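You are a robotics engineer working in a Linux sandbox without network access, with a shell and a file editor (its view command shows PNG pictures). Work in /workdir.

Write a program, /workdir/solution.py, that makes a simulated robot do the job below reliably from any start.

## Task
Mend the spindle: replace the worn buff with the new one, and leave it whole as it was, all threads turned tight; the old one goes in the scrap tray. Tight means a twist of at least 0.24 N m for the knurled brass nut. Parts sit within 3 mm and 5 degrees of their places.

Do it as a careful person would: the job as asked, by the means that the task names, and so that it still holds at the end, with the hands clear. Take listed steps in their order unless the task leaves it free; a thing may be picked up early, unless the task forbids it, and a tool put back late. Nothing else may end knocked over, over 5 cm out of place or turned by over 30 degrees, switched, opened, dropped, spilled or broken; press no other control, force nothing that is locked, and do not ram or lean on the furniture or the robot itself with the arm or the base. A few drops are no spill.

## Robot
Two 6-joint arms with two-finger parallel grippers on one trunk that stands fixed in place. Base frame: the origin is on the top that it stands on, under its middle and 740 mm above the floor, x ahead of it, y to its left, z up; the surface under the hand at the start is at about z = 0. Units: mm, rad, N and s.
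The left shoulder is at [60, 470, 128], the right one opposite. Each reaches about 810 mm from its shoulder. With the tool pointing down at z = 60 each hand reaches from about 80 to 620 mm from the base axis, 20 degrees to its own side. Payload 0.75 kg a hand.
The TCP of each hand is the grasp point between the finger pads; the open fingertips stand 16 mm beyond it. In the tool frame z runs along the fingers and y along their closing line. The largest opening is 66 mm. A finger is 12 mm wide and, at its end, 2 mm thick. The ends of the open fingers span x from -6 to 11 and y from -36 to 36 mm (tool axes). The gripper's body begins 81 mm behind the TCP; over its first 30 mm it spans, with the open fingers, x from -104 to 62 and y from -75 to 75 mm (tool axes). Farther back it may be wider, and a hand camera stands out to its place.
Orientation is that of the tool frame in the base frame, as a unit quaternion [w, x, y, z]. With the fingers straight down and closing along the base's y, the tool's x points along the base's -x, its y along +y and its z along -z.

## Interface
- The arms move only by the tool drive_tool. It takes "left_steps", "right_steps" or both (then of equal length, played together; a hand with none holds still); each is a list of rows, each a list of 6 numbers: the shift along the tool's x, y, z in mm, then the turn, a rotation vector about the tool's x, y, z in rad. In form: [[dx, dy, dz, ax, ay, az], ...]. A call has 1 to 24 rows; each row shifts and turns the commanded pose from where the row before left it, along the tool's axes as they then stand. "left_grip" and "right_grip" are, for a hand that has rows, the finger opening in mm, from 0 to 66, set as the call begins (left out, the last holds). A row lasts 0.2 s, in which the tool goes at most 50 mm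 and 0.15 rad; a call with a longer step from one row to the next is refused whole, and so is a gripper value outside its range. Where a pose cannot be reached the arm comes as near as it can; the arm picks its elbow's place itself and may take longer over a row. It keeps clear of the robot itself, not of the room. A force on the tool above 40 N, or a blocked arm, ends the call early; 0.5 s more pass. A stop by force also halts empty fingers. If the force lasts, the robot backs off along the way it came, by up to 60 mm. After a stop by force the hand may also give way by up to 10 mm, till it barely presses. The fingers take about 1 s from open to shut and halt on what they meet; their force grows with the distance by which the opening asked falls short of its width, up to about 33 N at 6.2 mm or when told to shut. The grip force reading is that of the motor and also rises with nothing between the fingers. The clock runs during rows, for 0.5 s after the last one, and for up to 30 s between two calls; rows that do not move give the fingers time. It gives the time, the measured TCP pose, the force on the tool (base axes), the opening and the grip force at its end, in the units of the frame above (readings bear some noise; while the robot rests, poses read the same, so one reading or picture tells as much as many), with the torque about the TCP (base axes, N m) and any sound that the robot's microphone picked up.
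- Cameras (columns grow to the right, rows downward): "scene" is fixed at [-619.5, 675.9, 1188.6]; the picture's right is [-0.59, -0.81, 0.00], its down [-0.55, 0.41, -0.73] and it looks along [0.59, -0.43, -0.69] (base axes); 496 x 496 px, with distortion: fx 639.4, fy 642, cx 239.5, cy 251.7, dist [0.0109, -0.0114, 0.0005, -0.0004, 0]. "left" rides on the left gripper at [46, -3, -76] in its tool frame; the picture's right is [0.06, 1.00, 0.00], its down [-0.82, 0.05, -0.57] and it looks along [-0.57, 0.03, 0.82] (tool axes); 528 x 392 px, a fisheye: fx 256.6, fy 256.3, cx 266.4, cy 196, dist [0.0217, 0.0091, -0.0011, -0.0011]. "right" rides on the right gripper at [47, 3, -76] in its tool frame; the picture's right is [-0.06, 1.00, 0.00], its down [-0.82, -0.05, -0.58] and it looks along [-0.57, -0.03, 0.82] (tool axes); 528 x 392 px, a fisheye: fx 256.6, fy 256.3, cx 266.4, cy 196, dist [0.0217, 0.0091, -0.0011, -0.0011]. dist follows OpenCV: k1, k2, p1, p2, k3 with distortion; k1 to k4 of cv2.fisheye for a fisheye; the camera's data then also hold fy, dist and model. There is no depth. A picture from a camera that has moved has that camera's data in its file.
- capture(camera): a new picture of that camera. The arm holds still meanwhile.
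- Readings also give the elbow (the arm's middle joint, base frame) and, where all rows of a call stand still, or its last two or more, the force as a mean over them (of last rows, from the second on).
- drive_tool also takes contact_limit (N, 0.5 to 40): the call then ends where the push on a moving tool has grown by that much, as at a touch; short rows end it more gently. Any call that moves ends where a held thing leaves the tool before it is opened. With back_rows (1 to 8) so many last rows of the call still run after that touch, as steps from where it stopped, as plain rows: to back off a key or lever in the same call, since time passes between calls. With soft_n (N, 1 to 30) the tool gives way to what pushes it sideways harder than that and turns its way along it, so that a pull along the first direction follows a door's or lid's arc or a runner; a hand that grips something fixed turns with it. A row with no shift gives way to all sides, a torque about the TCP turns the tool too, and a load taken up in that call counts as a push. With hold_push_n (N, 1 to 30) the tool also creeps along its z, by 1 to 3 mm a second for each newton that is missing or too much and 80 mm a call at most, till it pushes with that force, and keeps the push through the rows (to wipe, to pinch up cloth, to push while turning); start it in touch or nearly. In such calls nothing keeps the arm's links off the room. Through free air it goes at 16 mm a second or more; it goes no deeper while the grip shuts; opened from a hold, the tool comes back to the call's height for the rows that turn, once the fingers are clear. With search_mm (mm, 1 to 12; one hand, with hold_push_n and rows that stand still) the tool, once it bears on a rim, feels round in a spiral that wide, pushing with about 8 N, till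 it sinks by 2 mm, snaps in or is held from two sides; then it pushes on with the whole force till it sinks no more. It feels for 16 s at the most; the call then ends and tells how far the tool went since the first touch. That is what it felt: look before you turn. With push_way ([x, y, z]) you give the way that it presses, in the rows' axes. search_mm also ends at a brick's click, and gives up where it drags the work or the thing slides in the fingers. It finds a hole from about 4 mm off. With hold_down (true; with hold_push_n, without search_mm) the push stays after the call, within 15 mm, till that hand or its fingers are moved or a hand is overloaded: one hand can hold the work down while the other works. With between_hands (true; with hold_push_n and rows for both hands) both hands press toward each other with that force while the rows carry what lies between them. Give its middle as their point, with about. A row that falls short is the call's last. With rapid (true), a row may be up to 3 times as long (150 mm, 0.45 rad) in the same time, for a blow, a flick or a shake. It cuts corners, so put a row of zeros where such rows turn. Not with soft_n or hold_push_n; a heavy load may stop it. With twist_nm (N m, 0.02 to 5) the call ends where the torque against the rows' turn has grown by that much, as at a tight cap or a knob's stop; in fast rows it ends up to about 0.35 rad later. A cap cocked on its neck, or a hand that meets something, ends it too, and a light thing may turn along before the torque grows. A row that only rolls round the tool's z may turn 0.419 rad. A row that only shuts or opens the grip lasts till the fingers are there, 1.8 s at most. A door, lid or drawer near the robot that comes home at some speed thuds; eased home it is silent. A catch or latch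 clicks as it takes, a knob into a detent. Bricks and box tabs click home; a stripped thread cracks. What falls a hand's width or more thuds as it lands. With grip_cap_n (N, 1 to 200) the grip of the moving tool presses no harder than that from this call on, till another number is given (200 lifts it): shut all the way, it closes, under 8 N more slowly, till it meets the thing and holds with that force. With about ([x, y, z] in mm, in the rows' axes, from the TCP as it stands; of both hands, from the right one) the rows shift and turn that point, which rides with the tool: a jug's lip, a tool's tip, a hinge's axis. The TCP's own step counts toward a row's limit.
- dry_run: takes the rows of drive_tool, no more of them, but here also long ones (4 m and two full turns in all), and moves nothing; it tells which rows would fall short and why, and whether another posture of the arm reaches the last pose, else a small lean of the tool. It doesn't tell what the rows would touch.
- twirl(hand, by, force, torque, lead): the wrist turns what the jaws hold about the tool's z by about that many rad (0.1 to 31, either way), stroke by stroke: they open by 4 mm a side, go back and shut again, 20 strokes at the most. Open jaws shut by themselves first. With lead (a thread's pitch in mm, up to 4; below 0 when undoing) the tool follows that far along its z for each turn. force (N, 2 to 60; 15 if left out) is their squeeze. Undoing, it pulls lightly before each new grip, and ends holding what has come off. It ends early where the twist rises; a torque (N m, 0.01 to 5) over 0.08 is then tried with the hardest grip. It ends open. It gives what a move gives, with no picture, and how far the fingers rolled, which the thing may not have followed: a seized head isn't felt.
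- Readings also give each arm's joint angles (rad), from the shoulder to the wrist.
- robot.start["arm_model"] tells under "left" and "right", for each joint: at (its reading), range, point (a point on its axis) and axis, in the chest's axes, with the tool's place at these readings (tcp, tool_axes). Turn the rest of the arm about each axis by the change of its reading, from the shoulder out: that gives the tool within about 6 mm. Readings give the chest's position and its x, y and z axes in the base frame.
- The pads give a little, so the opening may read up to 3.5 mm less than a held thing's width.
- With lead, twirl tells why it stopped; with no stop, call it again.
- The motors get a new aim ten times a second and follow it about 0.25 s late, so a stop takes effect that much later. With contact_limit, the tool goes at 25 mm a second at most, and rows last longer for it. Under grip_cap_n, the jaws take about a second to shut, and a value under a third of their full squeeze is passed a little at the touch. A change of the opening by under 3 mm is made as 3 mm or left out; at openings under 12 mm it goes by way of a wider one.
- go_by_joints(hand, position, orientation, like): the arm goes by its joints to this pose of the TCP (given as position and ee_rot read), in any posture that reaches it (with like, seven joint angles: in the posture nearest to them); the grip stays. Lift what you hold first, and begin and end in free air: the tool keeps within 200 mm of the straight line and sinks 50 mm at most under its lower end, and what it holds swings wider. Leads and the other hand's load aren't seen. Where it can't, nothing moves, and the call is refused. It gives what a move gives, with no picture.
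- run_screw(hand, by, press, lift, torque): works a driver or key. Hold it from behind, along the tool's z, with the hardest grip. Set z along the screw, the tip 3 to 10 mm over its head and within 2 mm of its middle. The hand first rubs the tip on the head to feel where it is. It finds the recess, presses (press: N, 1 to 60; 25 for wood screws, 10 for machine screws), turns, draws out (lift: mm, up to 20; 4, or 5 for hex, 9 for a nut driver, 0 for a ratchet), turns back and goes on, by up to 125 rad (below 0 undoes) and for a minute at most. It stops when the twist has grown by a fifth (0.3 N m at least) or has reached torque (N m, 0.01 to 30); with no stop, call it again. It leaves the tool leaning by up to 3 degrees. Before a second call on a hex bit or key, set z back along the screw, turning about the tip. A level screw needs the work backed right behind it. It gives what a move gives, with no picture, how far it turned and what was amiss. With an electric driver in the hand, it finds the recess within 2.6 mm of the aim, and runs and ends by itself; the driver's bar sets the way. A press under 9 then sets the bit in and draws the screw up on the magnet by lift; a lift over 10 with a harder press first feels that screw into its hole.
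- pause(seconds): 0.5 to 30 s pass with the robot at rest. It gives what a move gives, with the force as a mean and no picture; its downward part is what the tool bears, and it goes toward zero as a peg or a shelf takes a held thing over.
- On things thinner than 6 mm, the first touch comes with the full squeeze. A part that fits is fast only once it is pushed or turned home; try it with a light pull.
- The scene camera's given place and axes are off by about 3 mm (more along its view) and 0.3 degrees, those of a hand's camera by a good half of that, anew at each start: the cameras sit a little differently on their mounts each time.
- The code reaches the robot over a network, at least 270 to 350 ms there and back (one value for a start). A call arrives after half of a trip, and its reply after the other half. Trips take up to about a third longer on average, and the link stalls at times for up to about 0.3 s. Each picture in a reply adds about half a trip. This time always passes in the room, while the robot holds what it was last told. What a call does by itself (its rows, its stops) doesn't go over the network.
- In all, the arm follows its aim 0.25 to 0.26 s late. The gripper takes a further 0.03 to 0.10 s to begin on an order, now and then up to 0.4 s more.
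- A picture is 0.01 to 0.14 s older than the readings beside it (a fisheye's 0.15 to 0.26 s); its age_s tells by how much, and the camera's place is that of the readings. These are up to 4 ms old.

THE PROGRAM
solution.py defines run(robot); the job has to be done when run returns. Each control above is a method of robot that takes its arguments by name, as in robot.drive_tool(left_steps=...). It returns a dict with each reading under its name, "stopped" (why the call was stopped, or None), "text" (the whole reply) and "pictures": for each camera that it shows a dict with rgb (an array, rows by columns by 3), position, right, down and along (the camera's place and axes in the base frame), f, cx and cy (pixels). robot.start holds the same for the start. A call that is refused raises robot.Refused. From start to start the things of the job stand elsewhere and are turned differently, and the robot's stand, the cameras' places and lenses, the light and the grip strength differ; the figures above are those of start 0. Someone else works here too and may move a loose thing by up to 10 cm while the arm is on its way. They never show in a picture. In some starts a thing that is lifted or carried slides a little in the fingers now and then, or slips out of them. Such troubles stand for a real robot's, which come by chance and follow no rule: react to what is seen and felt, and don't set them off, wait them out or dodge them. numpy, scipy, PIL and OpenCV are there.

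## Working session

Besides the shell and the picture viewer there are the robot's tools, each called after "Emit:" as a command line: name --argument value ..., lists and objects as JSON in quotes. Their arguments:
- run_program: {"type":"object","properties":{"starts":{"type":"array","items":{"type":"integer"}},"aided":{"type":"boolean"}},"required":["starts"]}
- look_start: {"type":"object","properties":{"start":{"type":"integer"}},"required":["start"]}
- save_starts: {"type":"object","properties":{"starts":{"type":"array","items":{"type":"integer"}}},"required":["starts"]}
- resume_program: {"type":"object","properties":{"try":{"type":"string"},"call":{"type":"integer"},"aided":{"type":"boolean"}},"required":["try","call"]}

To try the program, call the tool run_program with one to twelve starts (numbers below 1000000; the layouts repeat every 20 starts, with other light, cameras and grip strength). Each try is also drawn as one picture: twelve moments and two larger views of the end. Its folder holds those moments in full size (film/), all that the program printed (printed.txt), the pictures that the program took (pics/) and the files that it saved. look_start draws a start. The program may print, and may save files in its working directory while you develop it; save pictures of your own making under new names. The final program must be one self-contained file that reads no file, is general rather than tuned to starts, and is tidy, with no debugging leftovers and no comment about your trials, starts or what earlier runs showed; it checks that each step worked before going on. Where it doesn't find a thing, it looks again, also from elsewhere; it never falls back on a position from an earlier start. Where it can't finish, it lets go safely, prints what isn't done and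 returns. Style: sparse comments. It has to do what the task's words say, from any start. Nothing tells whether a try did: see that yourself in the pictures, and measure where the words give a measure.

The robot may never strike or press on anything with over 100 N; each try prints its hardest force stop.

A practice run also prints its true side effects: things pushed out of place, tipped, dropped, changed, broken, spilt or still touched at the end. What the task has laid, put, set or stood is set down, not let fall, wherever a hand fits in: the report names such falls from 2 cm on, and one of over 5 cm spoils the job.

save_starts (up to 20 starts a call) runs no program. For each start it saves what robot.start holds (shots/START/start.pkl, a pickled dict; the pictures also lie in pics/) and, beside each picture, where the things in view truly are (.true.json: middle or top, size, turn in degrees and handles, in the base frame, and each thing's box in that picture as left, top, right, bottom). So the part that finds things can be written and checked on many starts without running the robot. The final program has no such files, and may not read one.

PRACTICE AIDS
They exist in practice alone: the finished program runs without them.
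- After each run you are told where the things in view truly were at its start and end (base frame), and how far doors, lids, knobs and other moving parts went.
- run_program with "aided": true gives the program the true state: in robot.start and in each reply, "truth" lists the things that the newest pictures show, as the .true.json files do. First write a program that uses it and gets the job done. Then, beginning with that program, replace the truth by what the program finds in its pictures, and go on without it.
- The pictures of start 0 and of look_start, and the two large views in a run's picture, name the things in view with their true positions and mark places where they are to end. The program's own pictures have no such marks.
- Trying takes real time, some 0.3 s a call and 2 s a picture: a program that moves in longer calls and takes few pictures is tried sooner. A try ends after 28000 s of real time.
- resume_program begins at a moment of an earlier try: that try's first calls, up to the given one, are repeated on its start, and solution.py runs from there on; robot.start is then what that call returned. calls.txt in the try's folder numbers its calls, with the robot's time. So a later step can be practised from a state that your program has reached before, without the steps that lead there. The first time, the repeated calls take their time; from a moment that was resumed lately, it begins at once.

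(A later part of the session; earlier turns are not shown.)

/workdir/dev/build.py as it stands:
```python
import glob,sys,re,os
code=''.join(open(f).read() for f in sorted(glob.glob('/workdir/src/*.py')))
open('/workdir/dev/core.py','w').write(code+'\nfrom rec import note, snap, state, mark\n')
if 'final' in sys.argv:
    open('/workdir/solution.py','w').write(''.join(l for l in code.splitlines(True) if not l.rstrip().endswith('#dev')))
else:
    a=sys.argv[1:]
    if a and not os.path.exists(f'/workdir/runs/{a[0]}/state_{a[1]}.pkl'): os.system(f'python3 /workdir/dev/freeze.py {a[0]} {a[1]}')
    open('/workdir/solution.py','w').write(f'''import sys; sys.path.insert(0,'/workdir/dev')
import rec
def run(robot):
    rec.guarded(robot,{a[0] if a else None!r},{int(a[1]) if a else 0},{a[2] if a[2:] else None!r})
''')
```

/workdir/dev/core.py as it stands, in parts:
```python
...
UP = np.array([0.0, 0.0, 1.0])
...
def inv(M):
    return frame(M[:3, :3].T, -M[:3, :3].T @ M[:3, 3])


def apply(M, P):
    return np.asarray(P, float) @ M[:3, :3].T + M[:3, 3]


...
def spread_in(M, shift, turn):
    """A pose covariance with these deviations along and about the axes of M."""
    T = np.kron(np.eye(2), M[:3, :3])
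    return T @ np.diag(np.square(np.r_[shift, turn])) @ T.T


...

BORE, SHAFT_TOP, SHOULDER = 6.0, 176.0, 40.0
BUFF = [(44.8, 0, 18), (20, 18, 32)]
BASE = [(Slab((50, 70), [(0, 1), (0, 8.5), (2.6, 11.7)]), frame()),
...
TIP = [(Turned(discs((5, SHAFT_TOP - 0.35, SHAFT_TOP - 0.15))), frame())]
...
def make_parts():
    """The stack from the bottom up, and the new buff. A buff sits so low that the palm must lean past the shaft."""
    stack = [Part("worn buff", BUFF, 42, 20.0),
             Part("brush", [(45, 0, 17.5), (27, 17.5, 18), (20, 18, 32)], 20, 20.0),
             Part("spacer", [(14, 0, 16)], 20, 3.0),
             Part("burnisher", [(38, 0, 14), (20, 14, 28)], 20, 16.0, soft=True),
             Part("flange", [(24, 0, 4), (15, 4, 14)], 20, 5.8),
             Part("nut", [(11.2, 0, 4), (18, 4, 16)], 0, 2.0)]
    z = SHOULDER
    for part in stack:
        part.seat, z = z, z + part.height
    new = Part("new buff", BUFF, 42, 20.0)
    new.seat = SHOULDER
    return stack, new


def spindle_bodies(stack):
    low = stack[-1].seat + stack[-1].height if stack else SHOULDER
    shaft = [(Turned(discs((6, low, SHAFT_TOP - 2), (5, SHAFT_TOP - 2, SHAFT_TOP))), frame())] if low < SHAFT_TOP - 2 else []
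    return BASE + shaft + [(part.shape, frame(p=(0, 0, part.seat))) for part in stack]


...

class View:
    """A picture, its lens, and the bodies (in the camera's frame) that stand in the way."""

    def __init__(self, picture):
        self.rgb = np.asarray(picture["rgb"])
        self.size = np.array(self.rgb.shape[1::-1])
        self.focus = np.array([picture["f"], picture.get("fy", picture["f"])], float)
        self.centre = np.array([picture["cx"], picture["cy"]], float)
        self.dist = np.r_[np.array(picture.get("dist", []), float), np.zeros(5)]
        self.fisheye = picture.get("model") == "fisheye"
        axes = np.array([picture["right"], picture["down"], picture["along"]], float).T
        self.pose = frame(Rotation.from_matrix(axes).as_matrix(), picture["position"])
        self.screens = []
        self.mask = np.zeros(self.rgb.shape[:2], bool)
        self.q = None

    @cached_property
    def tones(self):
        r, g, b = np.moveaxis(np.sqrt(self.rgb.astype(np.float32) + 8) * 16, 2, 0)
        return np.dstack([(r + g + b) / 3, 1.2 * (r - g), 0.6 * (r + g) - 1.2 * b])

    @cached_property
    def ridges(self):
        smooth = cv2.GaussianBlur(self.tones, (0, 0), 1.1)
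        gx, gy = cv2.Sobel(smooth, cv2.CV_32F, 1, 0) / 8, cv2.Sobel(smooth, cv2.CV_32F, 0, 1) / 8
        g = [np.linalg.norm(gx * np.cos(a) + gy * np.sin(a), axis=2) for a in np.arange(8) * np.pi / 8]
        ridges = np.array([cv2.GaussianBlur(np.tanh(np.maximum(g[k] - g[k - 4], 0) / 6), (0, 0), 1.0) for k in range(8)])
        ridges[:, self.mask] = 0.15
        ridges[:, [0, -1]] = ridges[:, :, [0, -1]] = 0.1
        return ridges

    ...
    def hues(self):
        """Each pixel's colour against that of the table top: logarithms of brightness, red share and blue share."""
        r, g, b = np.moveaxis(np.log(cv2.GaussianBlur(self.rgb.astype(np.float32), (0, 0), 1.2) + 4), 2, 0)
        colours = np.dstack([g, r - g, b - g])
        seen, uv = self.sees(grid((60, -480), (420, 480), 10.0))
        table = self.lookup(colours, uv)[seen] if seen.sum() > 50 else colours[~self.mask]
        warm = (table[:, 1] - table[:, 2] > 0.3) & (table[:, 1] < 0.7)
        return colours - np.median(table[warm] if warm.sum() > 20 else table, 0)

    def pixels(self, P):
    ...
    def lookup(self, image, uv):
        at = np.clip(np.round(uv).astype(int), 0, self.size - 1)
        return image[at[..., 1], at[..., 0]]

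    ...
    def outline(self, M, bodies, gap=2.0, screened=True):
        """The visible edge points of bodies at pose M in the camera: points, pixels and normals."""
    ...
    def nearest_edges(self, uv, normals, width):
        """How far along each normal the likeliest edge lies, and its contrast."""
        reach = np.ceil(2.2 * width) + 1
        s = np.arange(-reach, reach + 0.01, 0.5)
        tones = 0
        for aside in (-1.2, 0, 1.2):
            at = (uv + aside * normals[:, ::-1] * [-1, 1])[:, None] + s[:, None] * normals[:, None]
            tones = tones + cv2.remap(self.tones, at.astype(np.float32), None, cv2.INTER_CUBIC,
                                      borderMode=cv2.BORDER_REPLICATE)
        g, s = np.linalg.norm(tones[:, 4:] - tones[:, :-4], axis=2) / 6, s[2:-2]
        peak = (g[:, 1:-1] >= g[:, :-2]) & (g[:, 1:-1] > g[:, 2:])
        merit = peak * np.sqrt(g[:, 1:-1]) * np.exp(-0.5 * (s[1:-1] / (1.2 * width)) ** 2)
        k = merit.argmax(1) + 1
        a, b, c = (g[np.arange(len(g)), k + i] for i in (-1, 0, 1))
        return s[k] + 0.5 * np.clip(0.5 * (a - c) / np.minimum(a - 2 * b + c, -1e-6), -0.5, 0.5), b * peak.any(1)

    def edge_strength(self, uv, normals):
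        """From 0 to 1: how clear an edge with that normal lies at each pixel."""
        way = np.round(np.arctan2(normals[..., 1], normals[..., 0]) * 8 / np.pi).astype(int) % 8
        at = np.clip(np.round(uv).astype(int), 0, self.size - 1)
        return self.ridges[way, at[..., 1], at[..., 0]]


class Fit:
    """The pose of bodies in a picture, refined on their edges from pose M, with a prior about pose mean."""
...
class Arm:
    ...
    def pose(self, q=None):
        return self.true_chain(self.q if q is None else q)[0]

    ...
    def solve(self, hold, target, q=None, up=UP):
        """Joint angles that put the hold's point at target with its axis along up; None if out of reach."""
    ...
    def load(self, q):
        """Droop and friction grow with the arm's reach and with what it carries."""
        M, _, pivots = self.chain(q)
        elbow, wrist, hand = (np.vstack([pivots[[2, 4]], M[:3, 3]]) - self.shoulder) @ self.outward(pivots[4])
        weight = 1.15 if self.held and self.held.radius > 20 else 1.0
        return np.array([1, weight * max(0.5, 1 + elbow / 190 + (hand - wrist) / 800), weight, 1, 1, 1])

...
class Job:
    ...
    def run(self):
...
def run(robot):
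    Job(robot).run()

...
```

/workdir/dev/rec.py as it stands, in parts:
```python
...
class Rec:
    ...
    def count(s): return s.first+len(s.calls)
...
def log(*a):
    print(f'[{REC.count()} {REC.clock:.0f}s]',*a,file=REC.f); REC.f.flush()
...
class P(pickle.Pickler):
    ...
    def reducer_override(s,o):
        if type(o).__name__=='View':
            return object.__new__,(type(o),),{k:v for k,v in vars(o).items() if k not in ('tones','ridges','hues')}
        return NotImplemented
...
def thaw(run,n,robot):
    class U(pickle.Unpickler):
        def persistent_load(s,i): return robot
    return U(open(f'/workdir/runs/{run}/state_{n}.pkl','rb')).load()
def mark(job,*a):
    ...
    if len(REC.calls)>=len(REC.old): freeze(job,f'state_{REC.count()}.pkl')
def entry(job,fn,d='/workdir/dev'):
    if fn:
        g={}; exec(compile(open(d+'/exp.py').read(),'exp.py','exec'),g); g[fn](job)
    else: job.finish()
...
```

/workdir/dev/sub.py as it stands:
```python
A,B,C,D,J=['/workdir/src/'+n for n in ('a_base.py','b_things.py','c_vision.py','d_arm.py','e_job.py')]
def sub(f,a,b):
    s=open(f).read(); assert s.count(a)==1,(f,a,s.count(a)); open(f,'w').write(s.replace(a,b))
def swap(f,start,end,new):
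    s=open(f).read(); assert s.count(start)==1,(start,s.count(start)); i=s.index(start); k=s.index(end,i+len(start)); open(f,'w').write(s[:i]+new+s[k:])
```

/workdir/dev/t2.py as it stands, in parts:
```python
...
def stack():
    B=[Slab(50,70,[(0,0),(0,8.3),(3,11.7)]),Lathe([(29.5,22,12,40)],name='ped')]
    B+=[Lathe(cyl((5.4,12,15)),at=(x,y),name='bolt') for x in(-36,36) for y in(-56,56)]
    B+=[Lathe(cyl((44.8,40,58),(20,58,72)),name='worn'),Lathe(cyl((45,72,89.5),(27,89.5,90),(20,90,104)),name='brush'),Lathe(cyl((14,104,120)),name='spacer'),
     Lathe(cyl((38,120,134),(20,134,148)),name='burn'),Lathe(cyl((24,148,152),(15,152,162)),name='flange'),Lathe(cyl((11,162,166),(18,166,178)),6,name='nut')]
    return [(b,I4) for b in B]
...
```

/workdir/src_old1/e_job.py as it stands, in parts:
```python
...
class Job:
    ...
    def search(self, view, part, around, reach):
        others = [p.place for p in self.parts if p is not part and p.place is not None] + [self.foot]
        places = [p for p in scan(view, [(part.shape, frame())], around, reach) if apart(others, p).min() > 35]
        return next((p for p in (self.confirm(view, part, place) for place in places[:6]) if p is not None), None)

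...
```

View /workdir/view/a.png

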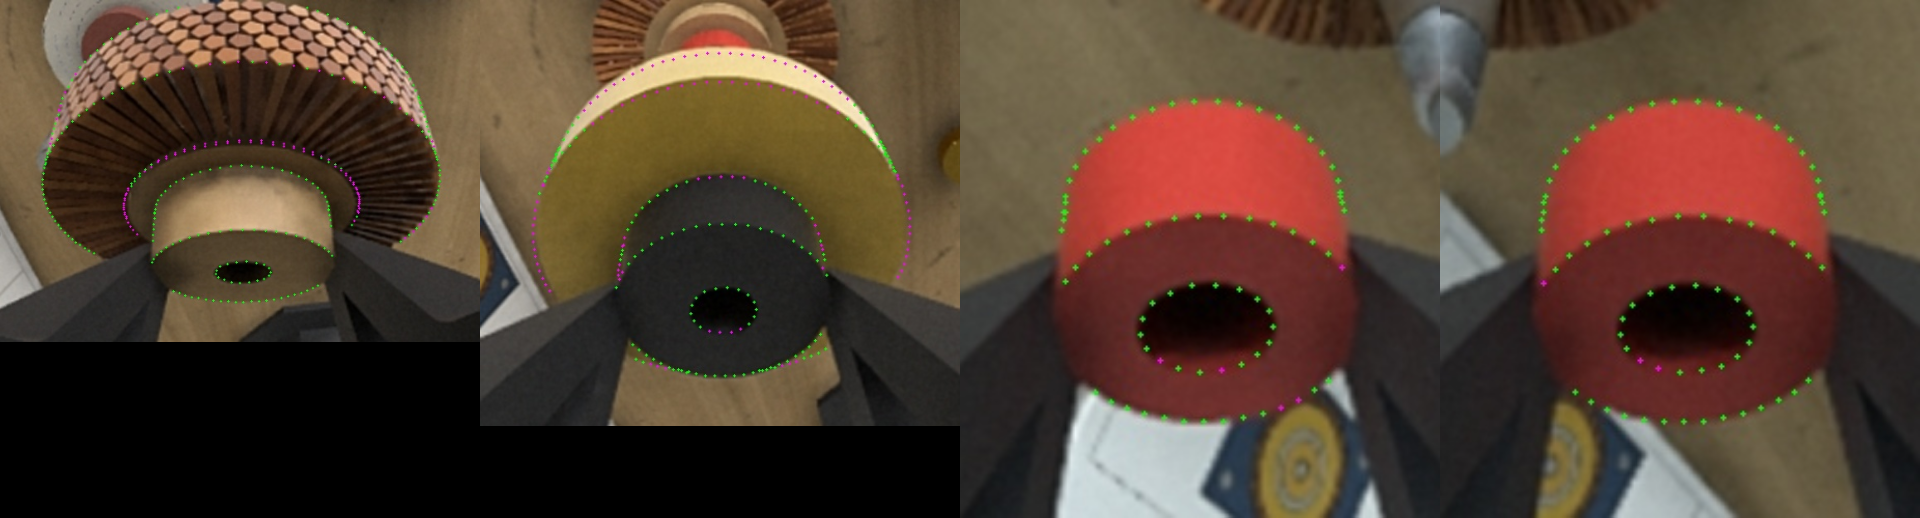

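```bash
cd /workdir && cat > dev/ins.py <<'E'
import sys,re,glob,numpy as np,collections
R=collections.defaultdict(list)
for d in sorted(sum([glob.glob('/workdir/runs/'+a+'*') for a in sys.argv[1:]],[])):
    part=None
    for l in open(d+'/trace.txt'):
        t=l.split('] ',1)[-1]
        v=lambda k=0: np.array(re.findall(r'\[(.*?)\]',t)[k].split(),float)
        if t.startswith('=='):
            part=t.split()[1] if ' mount ' in t else None
            if part: R[part].append([d[-7:].split('t')[-1]+t.split()[-1][0]])
        elif part and t.startswith('tip'): tz=v(1)[2]
        elif part and t.startswith('hover'): h=v(); first=True
        elif part and t.startswith('  dip') and first:
            first=False; e=v(); R[part][-1].append('(%.1f,%.1f)%s'%(h[0]-np.radians(0),h[1],'IN' if e[2]<-1.5 else '%+.1f'%e[2]))
        elif part and t.startswith('on shaft'): R[part][-1].append('tz%.1f seat%+.1f'%(tz-176,v()[2]-float(t.split()[-1])))
for p,rows in R.items():
    print(p)
    for r in rows: print('  ',' '.join(r))
E
python3 dev/ins.py 022
```

```text
new
   0l (-0.7,0.2)IN tz1.2 seat+0.4
   17l (0.1,0.2)+0.6 (-0.3,0.1)-0.9 tz0.9 seat+0.1
   6l (-0.3,0.3)IN tz0.0 seat+0.3
   9l (-0.8,-0.5)IN tz1.0 seat+0.0
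brush
   0r (-0.6,-0.3)IN tz-0.1 seat-0.2
   17r (-0.7,-0.5)IN tz0.1 seat-0.3
   6l (-2.1,-0.1)+0.0 (-0.9,-0.3)IN tz0.3 seat+0.1
   9r
   9r (-0.6,0.4)-1.1 tz0.6 seat-0.1
spacer
   0r (-0.7,-0.3)+1.8 (-0.6,0.2)+2.2 (-0.6,0.4)+1.4 (-0.3,-1.3)+1.7 (-1.4,0.9)IN tz-0.8 seat+0.6
   17r (-0.7,0.2)+1.1 (-1.0,-0.2)+1.1 (-0.7,-0.2)+1.4 (0.5,-1.0)+1.4 (-1.4,1.2)IN tz-0.4 seat+0.5
   6l (-0.4,-0.1)+1.4 (-1.0,0.1)-0.3 (-0.8,-0.3)+1.4 (-0.1,1.0)+1.4 (-1.4,-1.1)IN tz-0.5 seat+0.7
   9l (-1.3,-0.2)+1.9 (-0.6,-0.1)+2.2 (-0.9,-0.0)IN tz-1.3 seat+0.9
burnisher
   0r (-0.1,0.0)+2.2 (-0.8,-0.2)IN tz-1.0 seat+0.4
   17r (-0.3,0.1)+2.1 (-0.9,-0.1)+1.8 (-0.9,0.3)IN tz-0.6 seat+0.4
   6l (-0.5,0.1)IN tz-1.0 seat+0.9
   9r (-0.8,0.4)IN tz-0.2 seat+0.5
flange
   0r (-0.2,0.3)+0.4 (0.3,-0.1)+0.8 (-0.3,-0.3)IN tz0.4 seat+1.0
   17r (-0.1,0.1)+0.6 (-0.6,-0.5)IN tz0.1 seat+1.1
   6l (-2.2,0.2)IN tz0.5 seat+1.0
   9l (-1.1,0.1)IN tz-0.3 seat+1.3
nut
   0r (-0.8,-0.4)IN tz-0.5 seat+0.8
   17r (0.6,0.4)-0.4 (-0.7,0.4)IN tz0.5 seat+0.7
   6l (-0.9,0.2)IN tz0.3 seat+0.4
   9l (-0.3,0.2)IN tz1.0 seat+0.3
```

```bash
cd /workdir && cat > dev/harvest.py <<'E'
# harvest.py RUN : replay with the run's own code, save all fits (tag, view, bodies, pose)
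import sys,os; run=sys.argv[1]
sys.path[:0]=[f'/workdir/runs/{run}','/workdir/dev']
import core, rec, pickle
os.makedirs('/tmp/w'+run,exist_ok=True); os.chdir('/tmp/w'+run)
class Stop(Exception): pass
class R:
    start=None
    class Refused(Exception): pass
    def __getattr__(s,k): raise Stop()
r=rec.Rec(R(),(run,10**6)); j=core.Job(r); out=[]
def snap(tag,view,bodies,M):
    names={id(p.shape):p.name for p in j.parts}
    out.append(dict(n=r.count(),tag=tag,view=view,screens=list(view.screens),bodies=bodies,names=[names.get(id(s)) for s,_ in bodies],M=M,side=j.busy and j.busy.side,hold=j.busy and j.busy.hold,mount=j.busy and j.busy.mount,gap=j.busy and j.busy.gap))
core.snap=snap
try: j.run()
except Exception as e: print('ended',repr(e))
with open(f'/workdir/runs/{run}/fits.pkl','wb') as f: rec.P(f).dump(out)
print(run,len(out),r.count())
E
time (for s in 0 6 9 17; do echo 022_start$s; done | xargs -P2 -n1 python3 dev/harvest.py)
cat > dev/cal.py <<'E'
import sys,glob,pickle; sys.path.insert(0,'/workdir/dev')
import core,rec; from core import *
F=sum([pickle.load(open(f,'rb')) for f in sorted(glob.glob('/workdir/runs/'+sys.argv[1]+'*/fits.pkl'))],[])
F=[f for f in F if f['tag'] in 's']
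st,new=make_parts(); parts={p.name:p for p in st+[new]}
def tones(v,g):
    r,gg,b=np.moveaxis(((v.rgb.astype(np.float32)+8)/128)**g*90/g,2,0)
    return np.dstack([(r+gg+b)/3,1.2*(r-gg),.6*(r+gg)-1.2*b]).astype(np.float32)
for g in (.5,1,1.5,2.2):
    keys={}; H=np.zeros((120,120)); B=np.zeros(120); ss=[]
    for f in F[::2]:
        v=f['view']; v.screens=f['screens']; v.tones=tones(v,g)
        M=f['M']; P,uv,n=v.outline(M,f['bodies'])
        if len(P)<300: continue
        miss,c=v.nearest_edges(uv,n,1.2); X=apply(M,P)
        G=np.stack([((v.pixels(X+.01*e)-uv)*n).sum(1)*100 for e in np.eye(3)],1)
        J=np.c_[G,np.cross(X-M[:3,3],G)]; Gm=G@M[:3,:3]; r=np.hypot(*P[:,:2].T); K=np.zeros((len(P),120))
        L=np.log(v.rgb.astype(np.float32).mean(2)+8); K[:,0]=-np.tanh(v.lookup(L,uv+2.5*n)-v.lookup(L,uv-2.5*n))
        for (s,Bd),name in zip(f['bodies'],f['names']):
            if not name: continue
            name=name.split()[-1]
            for rr,z in s.rings:
                m=(abs(r-rr)<.01)&(abs(P[:,2]-z-Bd[2,3])<.01)
                k=keys.setdefault((name,'r',rr),len(keys)+1); K[m,k]=(Gm[m,:2]*P[m,:2]).sum(1)/rr
                k=keys.setdefault((name,'z',z),len(keys)+1); K[m,k]=Gm[m,2]
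            for r0,r1,z0,z1 in s.steps:
                m=(abs(r-r0)<.01)&(P[:,2]-Bd[2,3]>z0+.01)&(P[:,2]-Bd[2,3]<z1-.01); K[m,keys[name,'r',r0]]=(Gm[m,:2]*P[m,:2]).sum(1)/r0
        w=np.clip((c-2)/8,0,1)/(1+(miss/.7)**2)**2
        A=J.T@(J*w[:,None]); T=np.linalg.solve(A,J.T@(K*w[:,None])); K2=K-J@T
        H+=K2.T@(K2*w[:,None]); B+=K2.T@(w*miss); ss.append((np.abs(miss)<.5)[c>6].mean())
    x=np.linalg.solve(H+np.eye(120)*300,B)
    print('gamma',g,'dark bias %.2f px'%x[0],'inl %.3f'%np.mean(ss))
    if g in (.5,1.5):
        for name in ('buff','brush','spacer','burnisher','flange','nut'): print('  ',name,' '.join('%s%g:%+.2f'%(k[1],k[2],x[i]) for k,i in sorted(keys.items()) if k[0]==name and H[i,i]>300))
E
python3 dev/cal.py 022
```

```text
022_start6 119 450
022_start0 126 471
022_start9 124 450
022_start17 139 521
gamma 0.5 dark bias 0.24 px inl 0.650
   buff r20:-0.01 r44.8:+0.03
   brush r20:+0.05 r27:-0.27 r45:+0.01 z17.5:-0.10
   spacer r14:+0.03
   burnisher r20:+0.00 r38:+0.06 z14:+0.03
   flange r15:-0.00 r24:+0.09
   nut r18:+0.02
gamma 1 dark bias 0.14 px inl 0.681
gamma 1.5 dark bias 0.04 px inl 0.685
   buff r20:-0.03 r44.8:+0.03
   brush r20:+0.06 r27:-0.21 r45:+0.04 z17.5:-0.09
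   spacer r14:+0.06
   burnisher r20:+0.03 r38:+0.09 z14:+0.02
   flange r15:+0.00 r24:+0.03
   nut r18:+0.04
gamma 2.2 dark bias -0.06 px inl 0.672
real	0m38.226s
user	1m11.449s
sys	0m3.491s
```

```bash
cd /workdir && python3 - <<'E'
import sys; sys.path.insert(0,'/workdir/dev')
from sub import *
swap(C,'''    @cached_property
    def tones(self):''','''    @cached_property
    def ridges''','''''')
sub(C,"smooth = cv2.GaussianBlur(self.tones, (0, 0), 1.1)","smooth = cv2.GaussianBlur(tones(self.rgb), (0, 0), 1.1)")
sub(C,'''class View:''','''def tones(rgb, power=0.5):
    """Brightness and two colour differences. Edges stand out best at a low power, and lie true at a high one."""
    r, g, b = np.moveaxis((np.maximum(rgb.astype(np.float32) + 8, 0) / 256) ** power * 256, -1, 0)
    return np.stack([(r + g + b) / 3, 1.2 * (r - g), 0.6 * (r + g) - 1.2 * b], -1)


class View:''')
swap(C,'''        reach = np.ceil(2.2 * width) + 1''','''    def edge_strength''','''        reach = np.ceil(2.2 * width) + 2.5
        s = np.arange(-reach, reach + 0.01, 0.5)
        rgb, rows = 0, np.arange(len(uv))[:, None]
        for aside in (-1.2, 0, 1.2):
            at = (uv + aside * normals[:, ::-1] * [-1, 1])[:, None] + s[:, None] * normals[:, None]
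            rgb = rgb + cv2.remap(self.floats, at.astype(np.float32), None, cv2.INTER_CUBIC,
                                  borderMode=cv2.BORDER_REPLICATE) / 3
        g, true = (np.linalg.norm(t[:, 4:] - t[:, :-4], axis=2) / 2 for t in (tones(rgb), tones(rgb, 1.7)))
        s = s[2:-2]
        peak = (g[:, 4:-4] >= g[:, 3:-5]) & (g[:, 4:-4] > g[:, 5:-3])
        k = (peak * np.sqrt(g[:, 4:-4]) * np.exp(-0.5 * (s[4:-4] / (1.2 * width)) ** 2)).argmax(1)[:, None] + 4
        contrast = g[rows, k][:, 0] * peak.any(1)
        k += true[rows, k + np.arange(-2, 3)].argmax(1)[:, None] - 2
        a, b, c = true[rows, k + np.arange(-1, 2)].T
        return s[k[:, 0]] + 0.5 * np.clip(0.5 * (a - c) / np.minimum(a - 2 * b + c, -1e-6), -0.5, 0.5), contrast

''')
sub(C,'''    @cached_property
    def ridges''','''    @cached_property
    def floats(self):
        return self.rgb.astype(np.float32)

    @cached_property
    def ridges''')
sub(C,"cv2.GaussianBlur(self.rgb.astype(np.float32), (0, 0), 1.2)","cv2.GaussianBlur(self.floats, (0, 0), 1.2)")
sub('/workdir/dev/rec.py',"('tones','ridges','hues')","('tones','floats','ridges','hues')")
sub('/workdir/dev/cal.py',"for g in (.5,1,1.5,2.2):","for g in (1.5,):")
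sub('/workdir/dev/cal.py',"; v.tones=tones(v,g)","")
sub('/workdir/dev/cal.py',"np.eye(120)*300","np.eye(120)*20")
sub('/workdir/dev/cal.py',"H[i,i]>300","H[i,i]>20")
sub('/workdir/dev/cal.py',"F[::2]","F")
sub('/workdir/dev/cal.py',"M=f['M']; P","M=Fit(v,f['bodies'],f['M'],(5,5,5,.05,.05,.05),widths=(1.5,1.2,1.2)).pose; P")
E
python3 dev/build.py && python3 dev/cal.py 022
cat > dev/t19.py <<'E'
import sys,glob,pickle,collections; sys.path.insert(0,'/workdir/dev')
import core,rec; from core import *
st,new=make_parts(); parts={p.name:p for p in st+[new]}
R=collections.defaultdict(list)
for fn in sorted(glob.glob('/workdir/runs/'+sys.argv[1]+'*/fits.pkl')):
  for f in pickle.load(open(fn,'rb')):
    if f['tag'] not in 'h': continue
    v=f['view']; v.screens=f['screens']; p=parts[f['names'][0]]; M=f['M']; C=inv(f['mount'])
    fits=[]
    for sy in (np.arange(.88,1.005,.01) if p.soft else [1]):
        fits.append((Fit(v,[(p.shape,np.diag([1,sy,1,1]))],M,spread_in(C,(3,1,3),(.03,.12,.03)),widths=(3,2,1.5,1.2,1.2)),sy))
    fit,sy=max(fits,key=lambda a:a[0].support)
    d=f['mount'][:3,:3]@(fit.pose[:3,3]-M[:3,3]); a=f['hold'].axis
    R[p.name].append([d@np.cross([0,1,0],a),d[1],d@a,fit.support])
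    if p.soft: print('%s gap %.1f sy %.2f s %.2f'%(fn[19:26],f['gap'],sy,fit.support),end=' | ')
print()
for k,r in R.items(): print(k,len(r),'shift out/aside/up, support',np.median(r,0),np.std(r,0))
E
python3 dev/t19.py 022
```

```text
gamma 1.5 dark bias 0.03 px inl 0.675
   buff r6:+0.05 r20:-0.02 r44.8:+0.07 z0:-0.58 z18:-0.15 z32:-0.11
   brush r6:+0.24 r20:+0.09 r27:-0.26 r45:+0.13 z0:+0.04 z17.5:-0.36 z18:-0.26 z32:-0.08
   spacer r6:+0.20 r14:+0.10 z0:-0.06 z16:-0.03
   burnisher r6:+0.17 r20:+0.09 r38:+0.20 z0:-0.13 z14:-0.03 z28:-0.01
   flange r6:+0.04 r15:+0.07 r24:+0.08 z0:-0.01 z4:+0.02 z14:+0.09
   nut r6:+0.23 r11.2:+0.16 r18:+0.11 z0:+0.00 z4:+0.11 z16:+0.16
tart0/f gap 35.0 sy 0.95 s 0.94 | tart0/f gap 35.0 sy 0.95 s 0.93 | tart0/f gap 35.0 sy 0.95 s 0.93 | tart0/f gap 35.0 sy 0.95 s 0.92 | tart0/f gap 35.0 sy 0.95 s 0.94 | tart0/f gap 35.0 sy 0.95 s 0.96 | tart17/ gap 35.8 sy 0.95 s 0.90 | tart17/ gap 35.6 sy 0.97 s 0.94 | tart17/ gap 35.6 sy 0.96 s 0.95 | tart17/ gap 33.8 sy 0.93 s 0.93 | tart17/ gap 33.8 sy 0.92 s 0.90 | tart17/ gap 33.8 sy 0.93 s 0.91 | tart17/ gap 34.2 sy 0.93 s 0.92 | tart6/f gap 37.7 sy 0.98 s 0.89 | tart6/f gap 37.7 sy 0.97 s 0.89 | tart6/f gap 37.7 sy 0.97 s 0.88 | tart6/f gap 37.4 sy 0.97 s 0.88 | tart6/f gap 36.0 sy 0.94 s 0.90 | tart9/f gap 37.4 sy 0.96 s 0.91 | tart9/f gap 37.4 sy 0.95 s 0.94 | tart9/f gap 37.4 sy 0.95 s 0.90 | tart9/f gap 38.0 sy 0.97 s 0.92 | tart9/f gap 38.0 sy 0.96 s 0.94 | 
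nut 21 shift out/aside/up, support [-0.13 -0.01  0.38  0.87] [0.14 0.05 0.23 0.04]
flange 23 shift out/aside/up, support [ 0.08  0.03 -0.14  0.86] [0.07 0.04 0.08 0.04]
burnisher 23 shift out/aside/up, support [ 0.   -0.01  0.2   0.92] [0.88 0.07 0.76 0.02]
spacer 34 shift out/aside/up, support [-0.05 -0.    0.11  0.96] [0.31 0.06 0.19 0.03]
brush 25 shift out/aside/up, support [ 0.03 -0.01  0.04  0.8 ] [0.06 0.04 0.04 0.06]
worn buff 8 shift out/aside/up, support [ 0.13 -0.01  0.03  0.74] [0.33 0.09 0.13 0.04]
new buff 12 shift out/aside/up, support [-0.18 -0.13  0.09  0.67] [0.47 0.07 0.17 0.05]
```

```bash
cd /workdir && python3 - <<'E'
import sys; sys.path.insert(0,'/workdir/dev')
from sub import *
sub(B,"BORE, SHAFT_TOP, SHOULDER = 6.0,","BORE, SHAFT_TOP, SHOULDER = 6.2,")
sub(B,"BUFF = [(44.8, 0, 18), (20, 18, 32)]","BUFF = [(44.9, 0, 17.9), (20, 17.9, 32)]")
sub(B,"[(45, 0, 17.5), (27, 17.5, 18), (20, 18, 32)]","[(45.1, 0, 17.1), (26.7, 17.1, 17.8), (20.1, 17.8, 32)]")
sub(B,"[(14, 0, 16)]","[(14.1, 0, 16)]")
sub(B,"[(38, 0, 14), (20, 14, 28)]","[(38.2, 0, 14), (20.1, 14, 28)]")
sub(B,"[(24, 0, 4), (15, 4, 14)]","[(24.1, 0, 4), (15.1, 4, 14)]")
sub(B,"[(11.2, 0, 4), (18, 4, 16)]","[(11.4, 0, 4), (18.1, 4, 16)]")
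E
python3 dev/build.py; cat > dev/t20.py <<'E'
# effect of the current models on (tip - held part) for recorded insertion attempts
import sys,glob,pickle,collections; sys.path.insert(0,'/workdir/dev')
import core,rec; from core import *
st,new=make_parts(); parts={p.name:p for p in st+[new]}
R=collections.defaultdict(list)
for fn in sorted(glob.glob('/workdir/runs/'+sys.argv[1]+'*/fits.pkl')):
  F=pickle.load(open(fn,'rb'))
  for h,s,t in zip(F,F[1:],F[2:]):
    if h['tag']+s['tag']+t['tag']!='hsp': continue
    v=h['view']; v.screens=h['screens']; p=parts[h['names'][0]]; C=inv(h['mount'])
    fit=max([Fit(v,[(p.shape,np.diag([1,sy,1,1]))],h['M'],spread_in(C,(3,1,3),(.03,.12,.03)),widths=(3,2,1.5,1.2,1.2)) for sy in (np.arange(.9,1.005,.015) if p.soft else [1])],key=lambda f:f.support)
    v.screens=s['screens']; W=inv(v.pose)
    sp=Fit(v,spindle_bodies([parts[n] for n in s['names'] if n]),s['M'],spread_in(W,(2,2,2),(.008,)*3),widths=(2,1.5,1.2,1.2))
    tp=Fit(v,TIP,sp.pose,spread_in(W,(.7,.7,.05),[.0003]*3),widths=(2,1.5,1.2))
    a=h['hold'].axis; B=np.array([np.cross([0,1,0],a),[0,1,0],a])@h['mount'][:3,:3]
    R[p.name].append(np.r_[B@(apply(tp.pose,UP*176)-apply(t['M'],UP*176)),B@(fit.pose[:3,3]-h['M'][:3,3]),sp.support])
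for k,r in R.items(): print(k,len(r),'tip, part shift',np.mean(r,0),np.std(r,0)[:6])
E
python3 dev/t20.py 022
```

```text
new buff 5 tip, part shift [ 0.32  0.12 -0.35 -0.32 -0.12  0.23  0.87] [0.34 0.36 0.3  0.4  0.08 0.16]
brush 6 tip, part shift [-0.02 -0.01 -0.04  0.17  0.   -0.02  0.87] [0.13 0.07 0.14 0.08 0.05 0.05]
spacer 18 tip, part shift [-0.12  0.01  0.21  0.28  0.02 -0.18  0.87] [0.27 0.12 0.1  0.37 0.05 0.23]
burnisher 7 tip, part shift [-0.    0.03  0.18 -0.05 -0.02  0.19  0.82] [0.38 0.12 0.25 0.72 0.05 0.57]
flange 7 tip, part shift [-0.02 -0.02 -0.05  0.33  0.02 -0.41  0.87] [0.12 0.07 0.21 0.07 0.05 0.07]
nut 5 tip, part shift [ 0.07  0.07 -0.25  0.08  0.01 -0.09  0.83] [0.23 0.1  0.33 0.19 0.05 0.18]
```

```bash
cd /workdir && grep -B7 -m1 "^\[44" runs/022_start2/trace.txt | cut -c1-160; grep -h confirm runs/02[12]*/trace.txt | python3 -c "
import sys,re,collections,numpy as np
R=collections.defaultdict(list)
for l in sys.stdin:
    m=re.search(r'confirm (.*?) (\d\.\d+)/(\d+) wood (\S+) .*tilt (\S+) tone \[(.*)\]',l); R[m[1]].append([float(m[i]) for i in (2,3,4,5)]+[float(x) for x in m[6].split()])
np.set_printoptions(suppress=True,precision=2,linewidth=200)
for k,r in R.items():
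    r=np.array(r); g=r[r[:,0]>.55]; print(k,len(r),'sup',np.sort(r[:,0])[:7],'n',g[:,1].min(),'wood',np.sort(g[:,2])[:3],'tone',g[:,4:].min(0),g[:,4:].max(0))
"; grep -h "spot seen" runs/02[12]*/trace.txt | awk '{print $5"/"$7":"$9}' | tr '\n' ' '
```

```text
[31 59s] spot left [130. 180.   0.] room 22
[34 66s] held new buff 0.71/268 [-0.17  0.05  0.25] [-0.03 -0.26  0.02] gap 39.0
[34 66s] spot seen 0 of 517 taken 0
[36 72s] held new buff 0.70/269 [ 0.04  0.   -0.05] [-0.01  0.05  0.01] gap 39.0
[37 75s] lowered [0.88 0.08 0.72] tilt [-0. -0.] gap 39.0 F [-3.  0.  1.] M [-0.13 -0.1  -0.06] q6 0.02
[41 79s] confirm new buff 0.85/244 wood 0.00 [-1.9  -0.48 -0.9 ] z -0.2 tilt 0.4 tone [ 0.74 -0.29  0.25]
[41 79s] confirm new buff 0.85/244 wood 0.00 [ 0.49 -0.19 -0.43] z -0.2 tilt 0.4 tone [ 0.74 -0.29  0.25]
[44 86s] confirm new buff 0.75/354 wood 1.00 [0.07 2.18 3.73] z 4.5 tilt 1.2 tone [ 0.3  -0.15  0.24]
new buff 55 sup [0.11 0.12 0.17 0.19 0.28 0.37 0.4 ] n 214.0 wood [0.   0.   0.44] tone [ 0.11 -0.29  0.17] [ 0.74 -0.14  0.26]
nut 21 sup [0.89 0.9  0.91 0.92 0.92 0.92 0.93] n 121.0 wood [1. 1. 1.] tone [-0.53  0.05 -0.81] [-0.1   0.08 -0.71]
flange 21 sup [0.79 0.79 0.8  0.82 0.83 0.83 0.83] n 208.0 wood [1. 1. 1.] tone [-0.24 -0.19  0.2 ] [ 0.1  -0.16  0.29]
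burnisher 66 sup [0.4  0.4  0.4  0.4  0.41 0.41 0.41] n 131.0 wood [0.1 1.  1. ] tone [-0.22 -0.18 -0.59] [0.08 0.03 0.33]
spacer 19 sup [0.9  0.9  0.91 0.92 0.92 0.92 0.93] n 105.0 wood [1. 1. 1.] tone [-0.76  0.62  0.17] [-0.45  0.89  0.23]
brush 25 sup [0.04 0.12 0.65 0.66 0.67 0.67 0.68] n 330.0 wood [0.67 0.82 0.88] tone [-0.89  0.2  -0.24] [-0.4   0.29 -0.06]
worn buff 10 sup [0.83 0.85 0.87 0.89 0.89 0.89 0.91] n 229.0 wood [0.5  0.5  0.53] tone [-0.69 -0.13  0.25] [-0.4  -0.1   0.28]
177/177:0 156/241:0 135/421:0 97/145:0 83/517:0 0/517:0 177/177:0 158/241:0 146/421:0 97/145:0 48/517:0 0/517:0 177/177:0 167/241:0 177/421:0 98/145:0 47/517:0 0/517:0 177/177:0 153/241:0 139/421:0 98/145:0 51/517:0 78/517:0 177/177:0 147/241:0 184/421:0 111/145:0 74/517:0 57/517:0 174/177:0 157/241:0 177/177:0 157/241:0 189/421:0 114/145:0 92/517:0 177/177:0 156/241:0 175/177:0 156/241:0 167/421:0 87/145:0 61/517:0 0/517:0 177/177:0 144/241:0 160/421:0 94/145:0 54/517:0 0/517:0 177/177:0 163/241:0 157/421:0 110/145:0 53/517:0 177/177:0 168/241:0 182/421:0 110/145:0 135/517:0 177/177:0 145/241:0 164/421:0 95/145:0 71/517:0 0/517:0 
```

```bash
cd /workdir && wc -c src/*.py && cat src/a_base.py src/b_things.py
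```

```text
 6689 src/a_base.py
 3724 src/b_things.py
14183 src/c_vision.py
18594 src/d_arm.py
29492 src/e_job.py
72682 total
import copy
from contextlib import suppress
from functools import cached_property
from itertools import chain

import cv2
import numpy as np
from scipy.spatial import ConvexHull
from scipy.spatial.transform import Rotation

UP = np.array([0.0, 0.0, 1.0])


class Trouble(Exception):
    """A step cannot be done."""


class Slipped(Trouble):
    """The part has left the fingers."""


# ---------------------------------------------------------------- geometry

def rot(v):
    return cv2.Rodrigues(np.asarray(v, float))[0]


def rotvec(R):
    return Rotation.from_matrix(R).as_rotvec()


def frame(R=None, p=(0, 0, 0)):
    M = np.eye(4)
    if R is not None:
        M[:3, :3] = R
    M[:3, 3] = p
    return M


def inv(M):
    return frame(M[:3, :3].T, -M[:3, :3].T @ M[:3, 3])


def apply(M, P):
    return np.asarray(P, float) @ M[:3, :3].T + M[:3, 3]


def unit(v):
    return v / (np.linalg.norm(v, axis=-1, keepdims=True) + 1e-12)


def offset(A, B):
    """The shift and turn that take pose B to pose A."""
    return np.r_[A[:3, 3] - B[:3, 3], rotvec(A[:3, :3] @ B[:3, :3].T)]


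def nudged(M, d):
    return frame(rot(d[3:]) @ M[:3, :3], M[:3, 3] + d[:3])


def along(axis, p):
    """A pose at p whose z lies along axis."""
    x = unit(np.cross([0.0, 1.0, 0.0], axis) if abs(axis[1]) < 0.9 else np.cross(axis, UP))
    return frame(np.c_[x, np.cross(axis, x), axis], p)


def spread_in(M, shift, turn):
    """A pose covariance with these deviations along and about the axes of M."""
    T = np.kron(np.eye(2), M[:3, :3])
    return T @ np.diag(np.square(np.r_[shift, turn])) @ T.T


def apart(a, b):
    """The distance as seen from above."""
    return np.linalg.norm(np.asarray(a)[..., :2] - np.asarray(b)[..., :2], axis=-1)


def lean(axis):
    """Degrees between an axis and the vertical."""
    return np.degrees(np.arccos(np.clip(axis[2], -1, 1)))


# ---------------------------------------------------------------- shapes

class Turned:
    """A body of revolution, as frusta (low radius, high radius, low z, high z) from the bottom up."""

    def __init__(self, steps, bore=0.0):
        self.steps = np.array(steps, float)
        self.bore = bore
        self.rings = sorted({ring for a, b, z0, z1 in steps for ring in ((a, z0), (b, z1))})
        if bore:
            self.rings += [(bore, steps[0][2]), (bore, steps[-1][3])]

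    def edges(self, eye, gap):
        """Points and tangents of the rims and of the outline as seen from eye."""
        points, tangents = [], []
        for r, z in self.rings:
            n = max(12, int(2 * np.pi * r / gap))
            a = (np.arange(n) + 0.5) * 2 * np.pi / n
            points.append(np.c_[r * np.cos(a), r * np.sin(a), np.full(n, z)])
            tangents.append(np.c_[-np.sin(a), np.cos(a), np.zeros(n)])
        for r0, r1, z0, z1 in self.steps:
            slope = (r1 - r0) / (z1 - z0)
            c = (r0 + slope * (eye[2] - z0)) / max(np.hypot(*eye[:2]), 1e-6)
            n = int(1.5 * (z1 - z0) / gap)
            if abs(c) > 0.9 or not n:
                continue
            t = (np.arange(n) + 0.5) / n
            for side in (-1, 1):
                a = np.arctan2(eye[1], eye[0]) + side * np.arccos(c)
                out = np.array([np.cos(a), np.sin(a), 0])
                points.append(np.outer(r0 + (r1 - r0) * t, out) + np.outer(z0 + (z1 - z0) * t, UP))
                tangents.append(np.tile(slope * out + UP, (n, 1)))
        return np.vstack(points), np.vstack(tangents)

    def hides(self, P, eye, slack=0.15):
        D = eye - P
        dz = np.where(np.abs(D[:, 2]) < 1e-9, 1e-9, D[:, 2])
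        hidden = np.zeros(len(P), bool)
        for k, (r0, r1, z0, z1) in enumerate(self.steps):
            based = k > 0 and self.steps[k - 1, 1] >= r0
            capped = k + 1 < len(self.steps) and self.steps[k + 1, 0] >= r1
            ta = (z0 + (-slack if based else slack) - P[:, 2]) / dz
            tb = (z1 + (slack if capped else -slack) - P[:, 2]) / dz
            t0, t1 = np.maximum(np.minimum(ta, tb), 0), np.minimum(np.maximum(ta, tb), 1)
            slope = (r1 - r0) / (z1 - z0)
            r, dr = r0 - slack + slope * (P[:, 2] - z0), slope * D[:, 2]
            a = D[:, 0] ** 2 + D[:, 1] ** 2 - dr ** 2
            b = P[:, 0] * D[:, 0] + P[:, 1] * D[:, 1] - r * dr
            c = P[:, 0] ** 2 + P[:, 1] ** 2 - r ** 2
            tm = np.clip(-b / np.where(np.abs(a) < 1e-9, 1e-9, a), t0, t1)
            hidden |= (t1 > t0) & (np.min([(a * t + 2 * b) * t + c for t in (t0, t1, tm)], 0) < 0)
        ends = [P + D * np.maximum((z - P[:, 2]) / dz, 0)[:, None] for z in (self.steps[0, 2], self.steps[-1, 3])]
        return hidden & (np.maximum(*[np.hypot(*end[:, :2].T) for end in ends]) > self.bore + 0.01)


class Slab:
    """A flat block with a bevelled rim, given as (inset, z) pairs. Only its outline counts as an edge."""

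    def __init__(self, half, rim):
        self.half, self.rim = np.array(half, float), np.array(rim, float)

    def edges(self, eye, gap):
        points, tangents = [], []
        for k in (0, 1):
            for side in (-1, 1):
                out = self.half[k] - self.rim[:, 0]
                i = np.argmax(np.arctan2(out - side * eye[k], eye[2] - self.rim[:, 1]))
                along = np.arange(4 - self.half[1 - k], self.half[1 - k] - 4, gap)
                P = np.zeros((len(along), 3))
                P[:, k], P[:, 1 - k], P[:, 2] = side * out[i], along, self.rim[i, 1]
                points.append(P)
                tangents.append(np.tile(np.eye(3)[1 - k], (len(P), 1)))
        return np.vstack(points), np.vstack(tangents)

    def hides(self, P, eye):
        return np.zeros(len(P), bool)


class Lines:
    """Straight edges that hide nothing."""

    def __init__(self, ends):
        self.ends = np.array(ends, float)

    def edges(self, eye, gap):
        runs = [np.linspace(a, b, 2 + int(np.linalg.norm(b - a) / gap)) for a, b in self.ends]
        return np.vstack(runs), np.vstack([np.tile(unit(r[-1] - r[0]), (len(r), 1)) for r in runs])

    def hides(self, P, eye):
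        return np.zeros(len(P), bool)


class Lump:
    """A convex body that only hides things."""

    def __init__(self, corners):
        self.corners = np.array(corners, float)
        self.faces = ConvexHull(self.corners).equations

    def hides(self, P, eye, margin=0.8):
        start = P @ self.faces[:, :3].T + self.faces[:, 3] - margin
        rate = (eye - P) @ self.faces[:, :3].T
        t = -start / np.where(np.abs(rate) < 1e-9, 1e-9, rate)
        return np.where(rate < 0, t, 0).max(1).clip(0) < np.where(rate >= 0, t, 1).min(1).clip(None, 1)


def discs(*rows):
    return [(r, r, z0, z1) for r, z0, z1 in rows]


# ---------------------------------------------------------------- the spindle, its parts and the hand

class Part:
    """A ring on the spindle. It is gripped by its top step, with the hand pitched by so many degrees."""

    def __init__(self, name, steps, pitch, tips, soft=False):
        self.name, self.pitch, self.tips, self.soft = name, pitch, tips, soft
        self.squeeze = 2 if soft else 200
        self.shape = Turned(discs(*steps), BORE)
        self.radius = max(s[0] for s in steps)
        self.width, self.height = 2 * steps[-1][0], steps[-1][2]
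        self.opening = min(66, self.width + 22)
        self.seat = self.place = self.arm = None
        self.loose = False


BORE, SHAFT_TOP, SHOULDER = 6.2, 176.0, 40.0
BUFF = [(44.9, 0, 17.9), (20, 17.9, 32)]
BASE = [(Slab((50, 70), [(0, 1), (0, 8.5), (2.6, 11.7)]), frame()),
        (Turned([(30, 22, 12, SHOULDER)]), frame())]
SHAFT = Turned(discs((5.8, SHOULDER, SHAFT_TOP - 1)))
TIP = [(Turned(discs((5, SHAFT_TOP - 0.35, SHAFT_TOP - 0.15))), frame())]
BASE += [(Turned(discs((5.4, 12, 15))), frame(p=(x, y, 0))) for x in (-35.7, 35.7) for y in (-55.7, 55.7)]


def make_parts():
    """The stack from the bottom up, and the new buff. A buff sits so low that the palm must lean past the shaft."""
    stack = [Part("worn buff", BUFF, 42, 20.0),
             Part("brush", [(45.1, 0, 17.1), (26.7, 17.1, 17.8), (20.1, 17.8, 32)], 20, 20.0),
             Part("spacer", [(14.1, 0, 16)], 20, 3.0),
             Part("burnisher", [(38.2, 0, 14), (20.1, 14, 28)], 20, 16.0, soft=True),
             Part("flange", [(24.1, 0, 4), (15.1, 4, 14)], 20, 5.8),
             Part("nut", [(11.4, 0, 4), (18.1, 4, 16)], 0, 2.0)]
    z = SHOULDER
    for part in stack:
        part.seat, z = z, z + part.height
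    new = Part("new buff", BUFF, 42, 20.0)
    new.seat = SHOULDER
    return stack, new


def spindle_bodies(stack):
    low = stack[-1].seat + stack[-1].height if stack else SHOULDER
    shaft = [(Turned(discs((6, low, SHAFT_TOP - 2), (5, SHAFT_TOP - 2, SHAFT_TOP))), frame())] if low < SHAFT_TOP - 2 else []
    return BASE + shaft + [(part.shape, frame(p=(0, 0, part.seat))) for part in stack]


# One finger in the tool frame, with y counted outward from the end of its pad.
FINGER_EDGES = np.array([[[8.4, 0.09, 16.24], [0.6, -0.07, 15.9]],
                         [[-2.0, 0.23, 14.13], [-21.44, 5.37, -41.72]],
                         [[8.54, 3.73, 14.59], [16.03, 17.99, -21.31]]])
FINGER_LUMPS = [[(9.3, 0, 16.5), (-0.7, 0, 16.5), (9.3, 2.5, 16.5), (-0.7, 2.5, 16.5),
                 (-25, 6, -53), (17, 5, -33), (18.5, 23, -33), (-25, 30, -53)],
                [(17, 5, -33), (20, 30, -33), (23, 7, -45), (23, 36, -42), (23, 7, -72), (23, 45, -72),
                 (-25, 6, -53), (-25, 40, -53), (-25, 7, -72), (-25, 45, -72)]]
FINGER_CORNER = np.array([9.3, 0, 16.5])
PALM = -76.0


def on_finger(points, side, gap):
    return (np.array(points, float) + [0, gap / 2, 0]) * [1, side, 1]


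def hand_balls(gap):
    """Balls (x, y, z, radius) in the tool frame that cover the fingers, the gripper's body and the wrist."""
    finger = [(4.3, 2, 12, 5), (3, 7, -5, 11), (0, 12, -25, 18), (0, 22, -55, 26)]
    balls = [(x, side * (y + gap / 2), z, r) for x, y, z, r in finger for side in (-1, 1)]
    balls += [(x, y, -100, 28) for x in (-80, -21, 38) for y in (-51, 0, 51)]
    return np.array(balls + [(0, 0, z, 50) for z in (-150, -200, -250)], float)


# Where on the pads a part's axis should pass, for each pitch of the hand, and how near the shoulder that pitch works.
PADS = {0: (0.3, 0, 8), 20: (3.5, 0, 8), 42: (7, 0, 14)}
NEAREST = {0: 150, 20: 205, 42: 250}
TRAY_HALF, TRAY_RIM, TRAY_FLOOR = np.array([75.0, 85.0]), 35.0, 4.0
```

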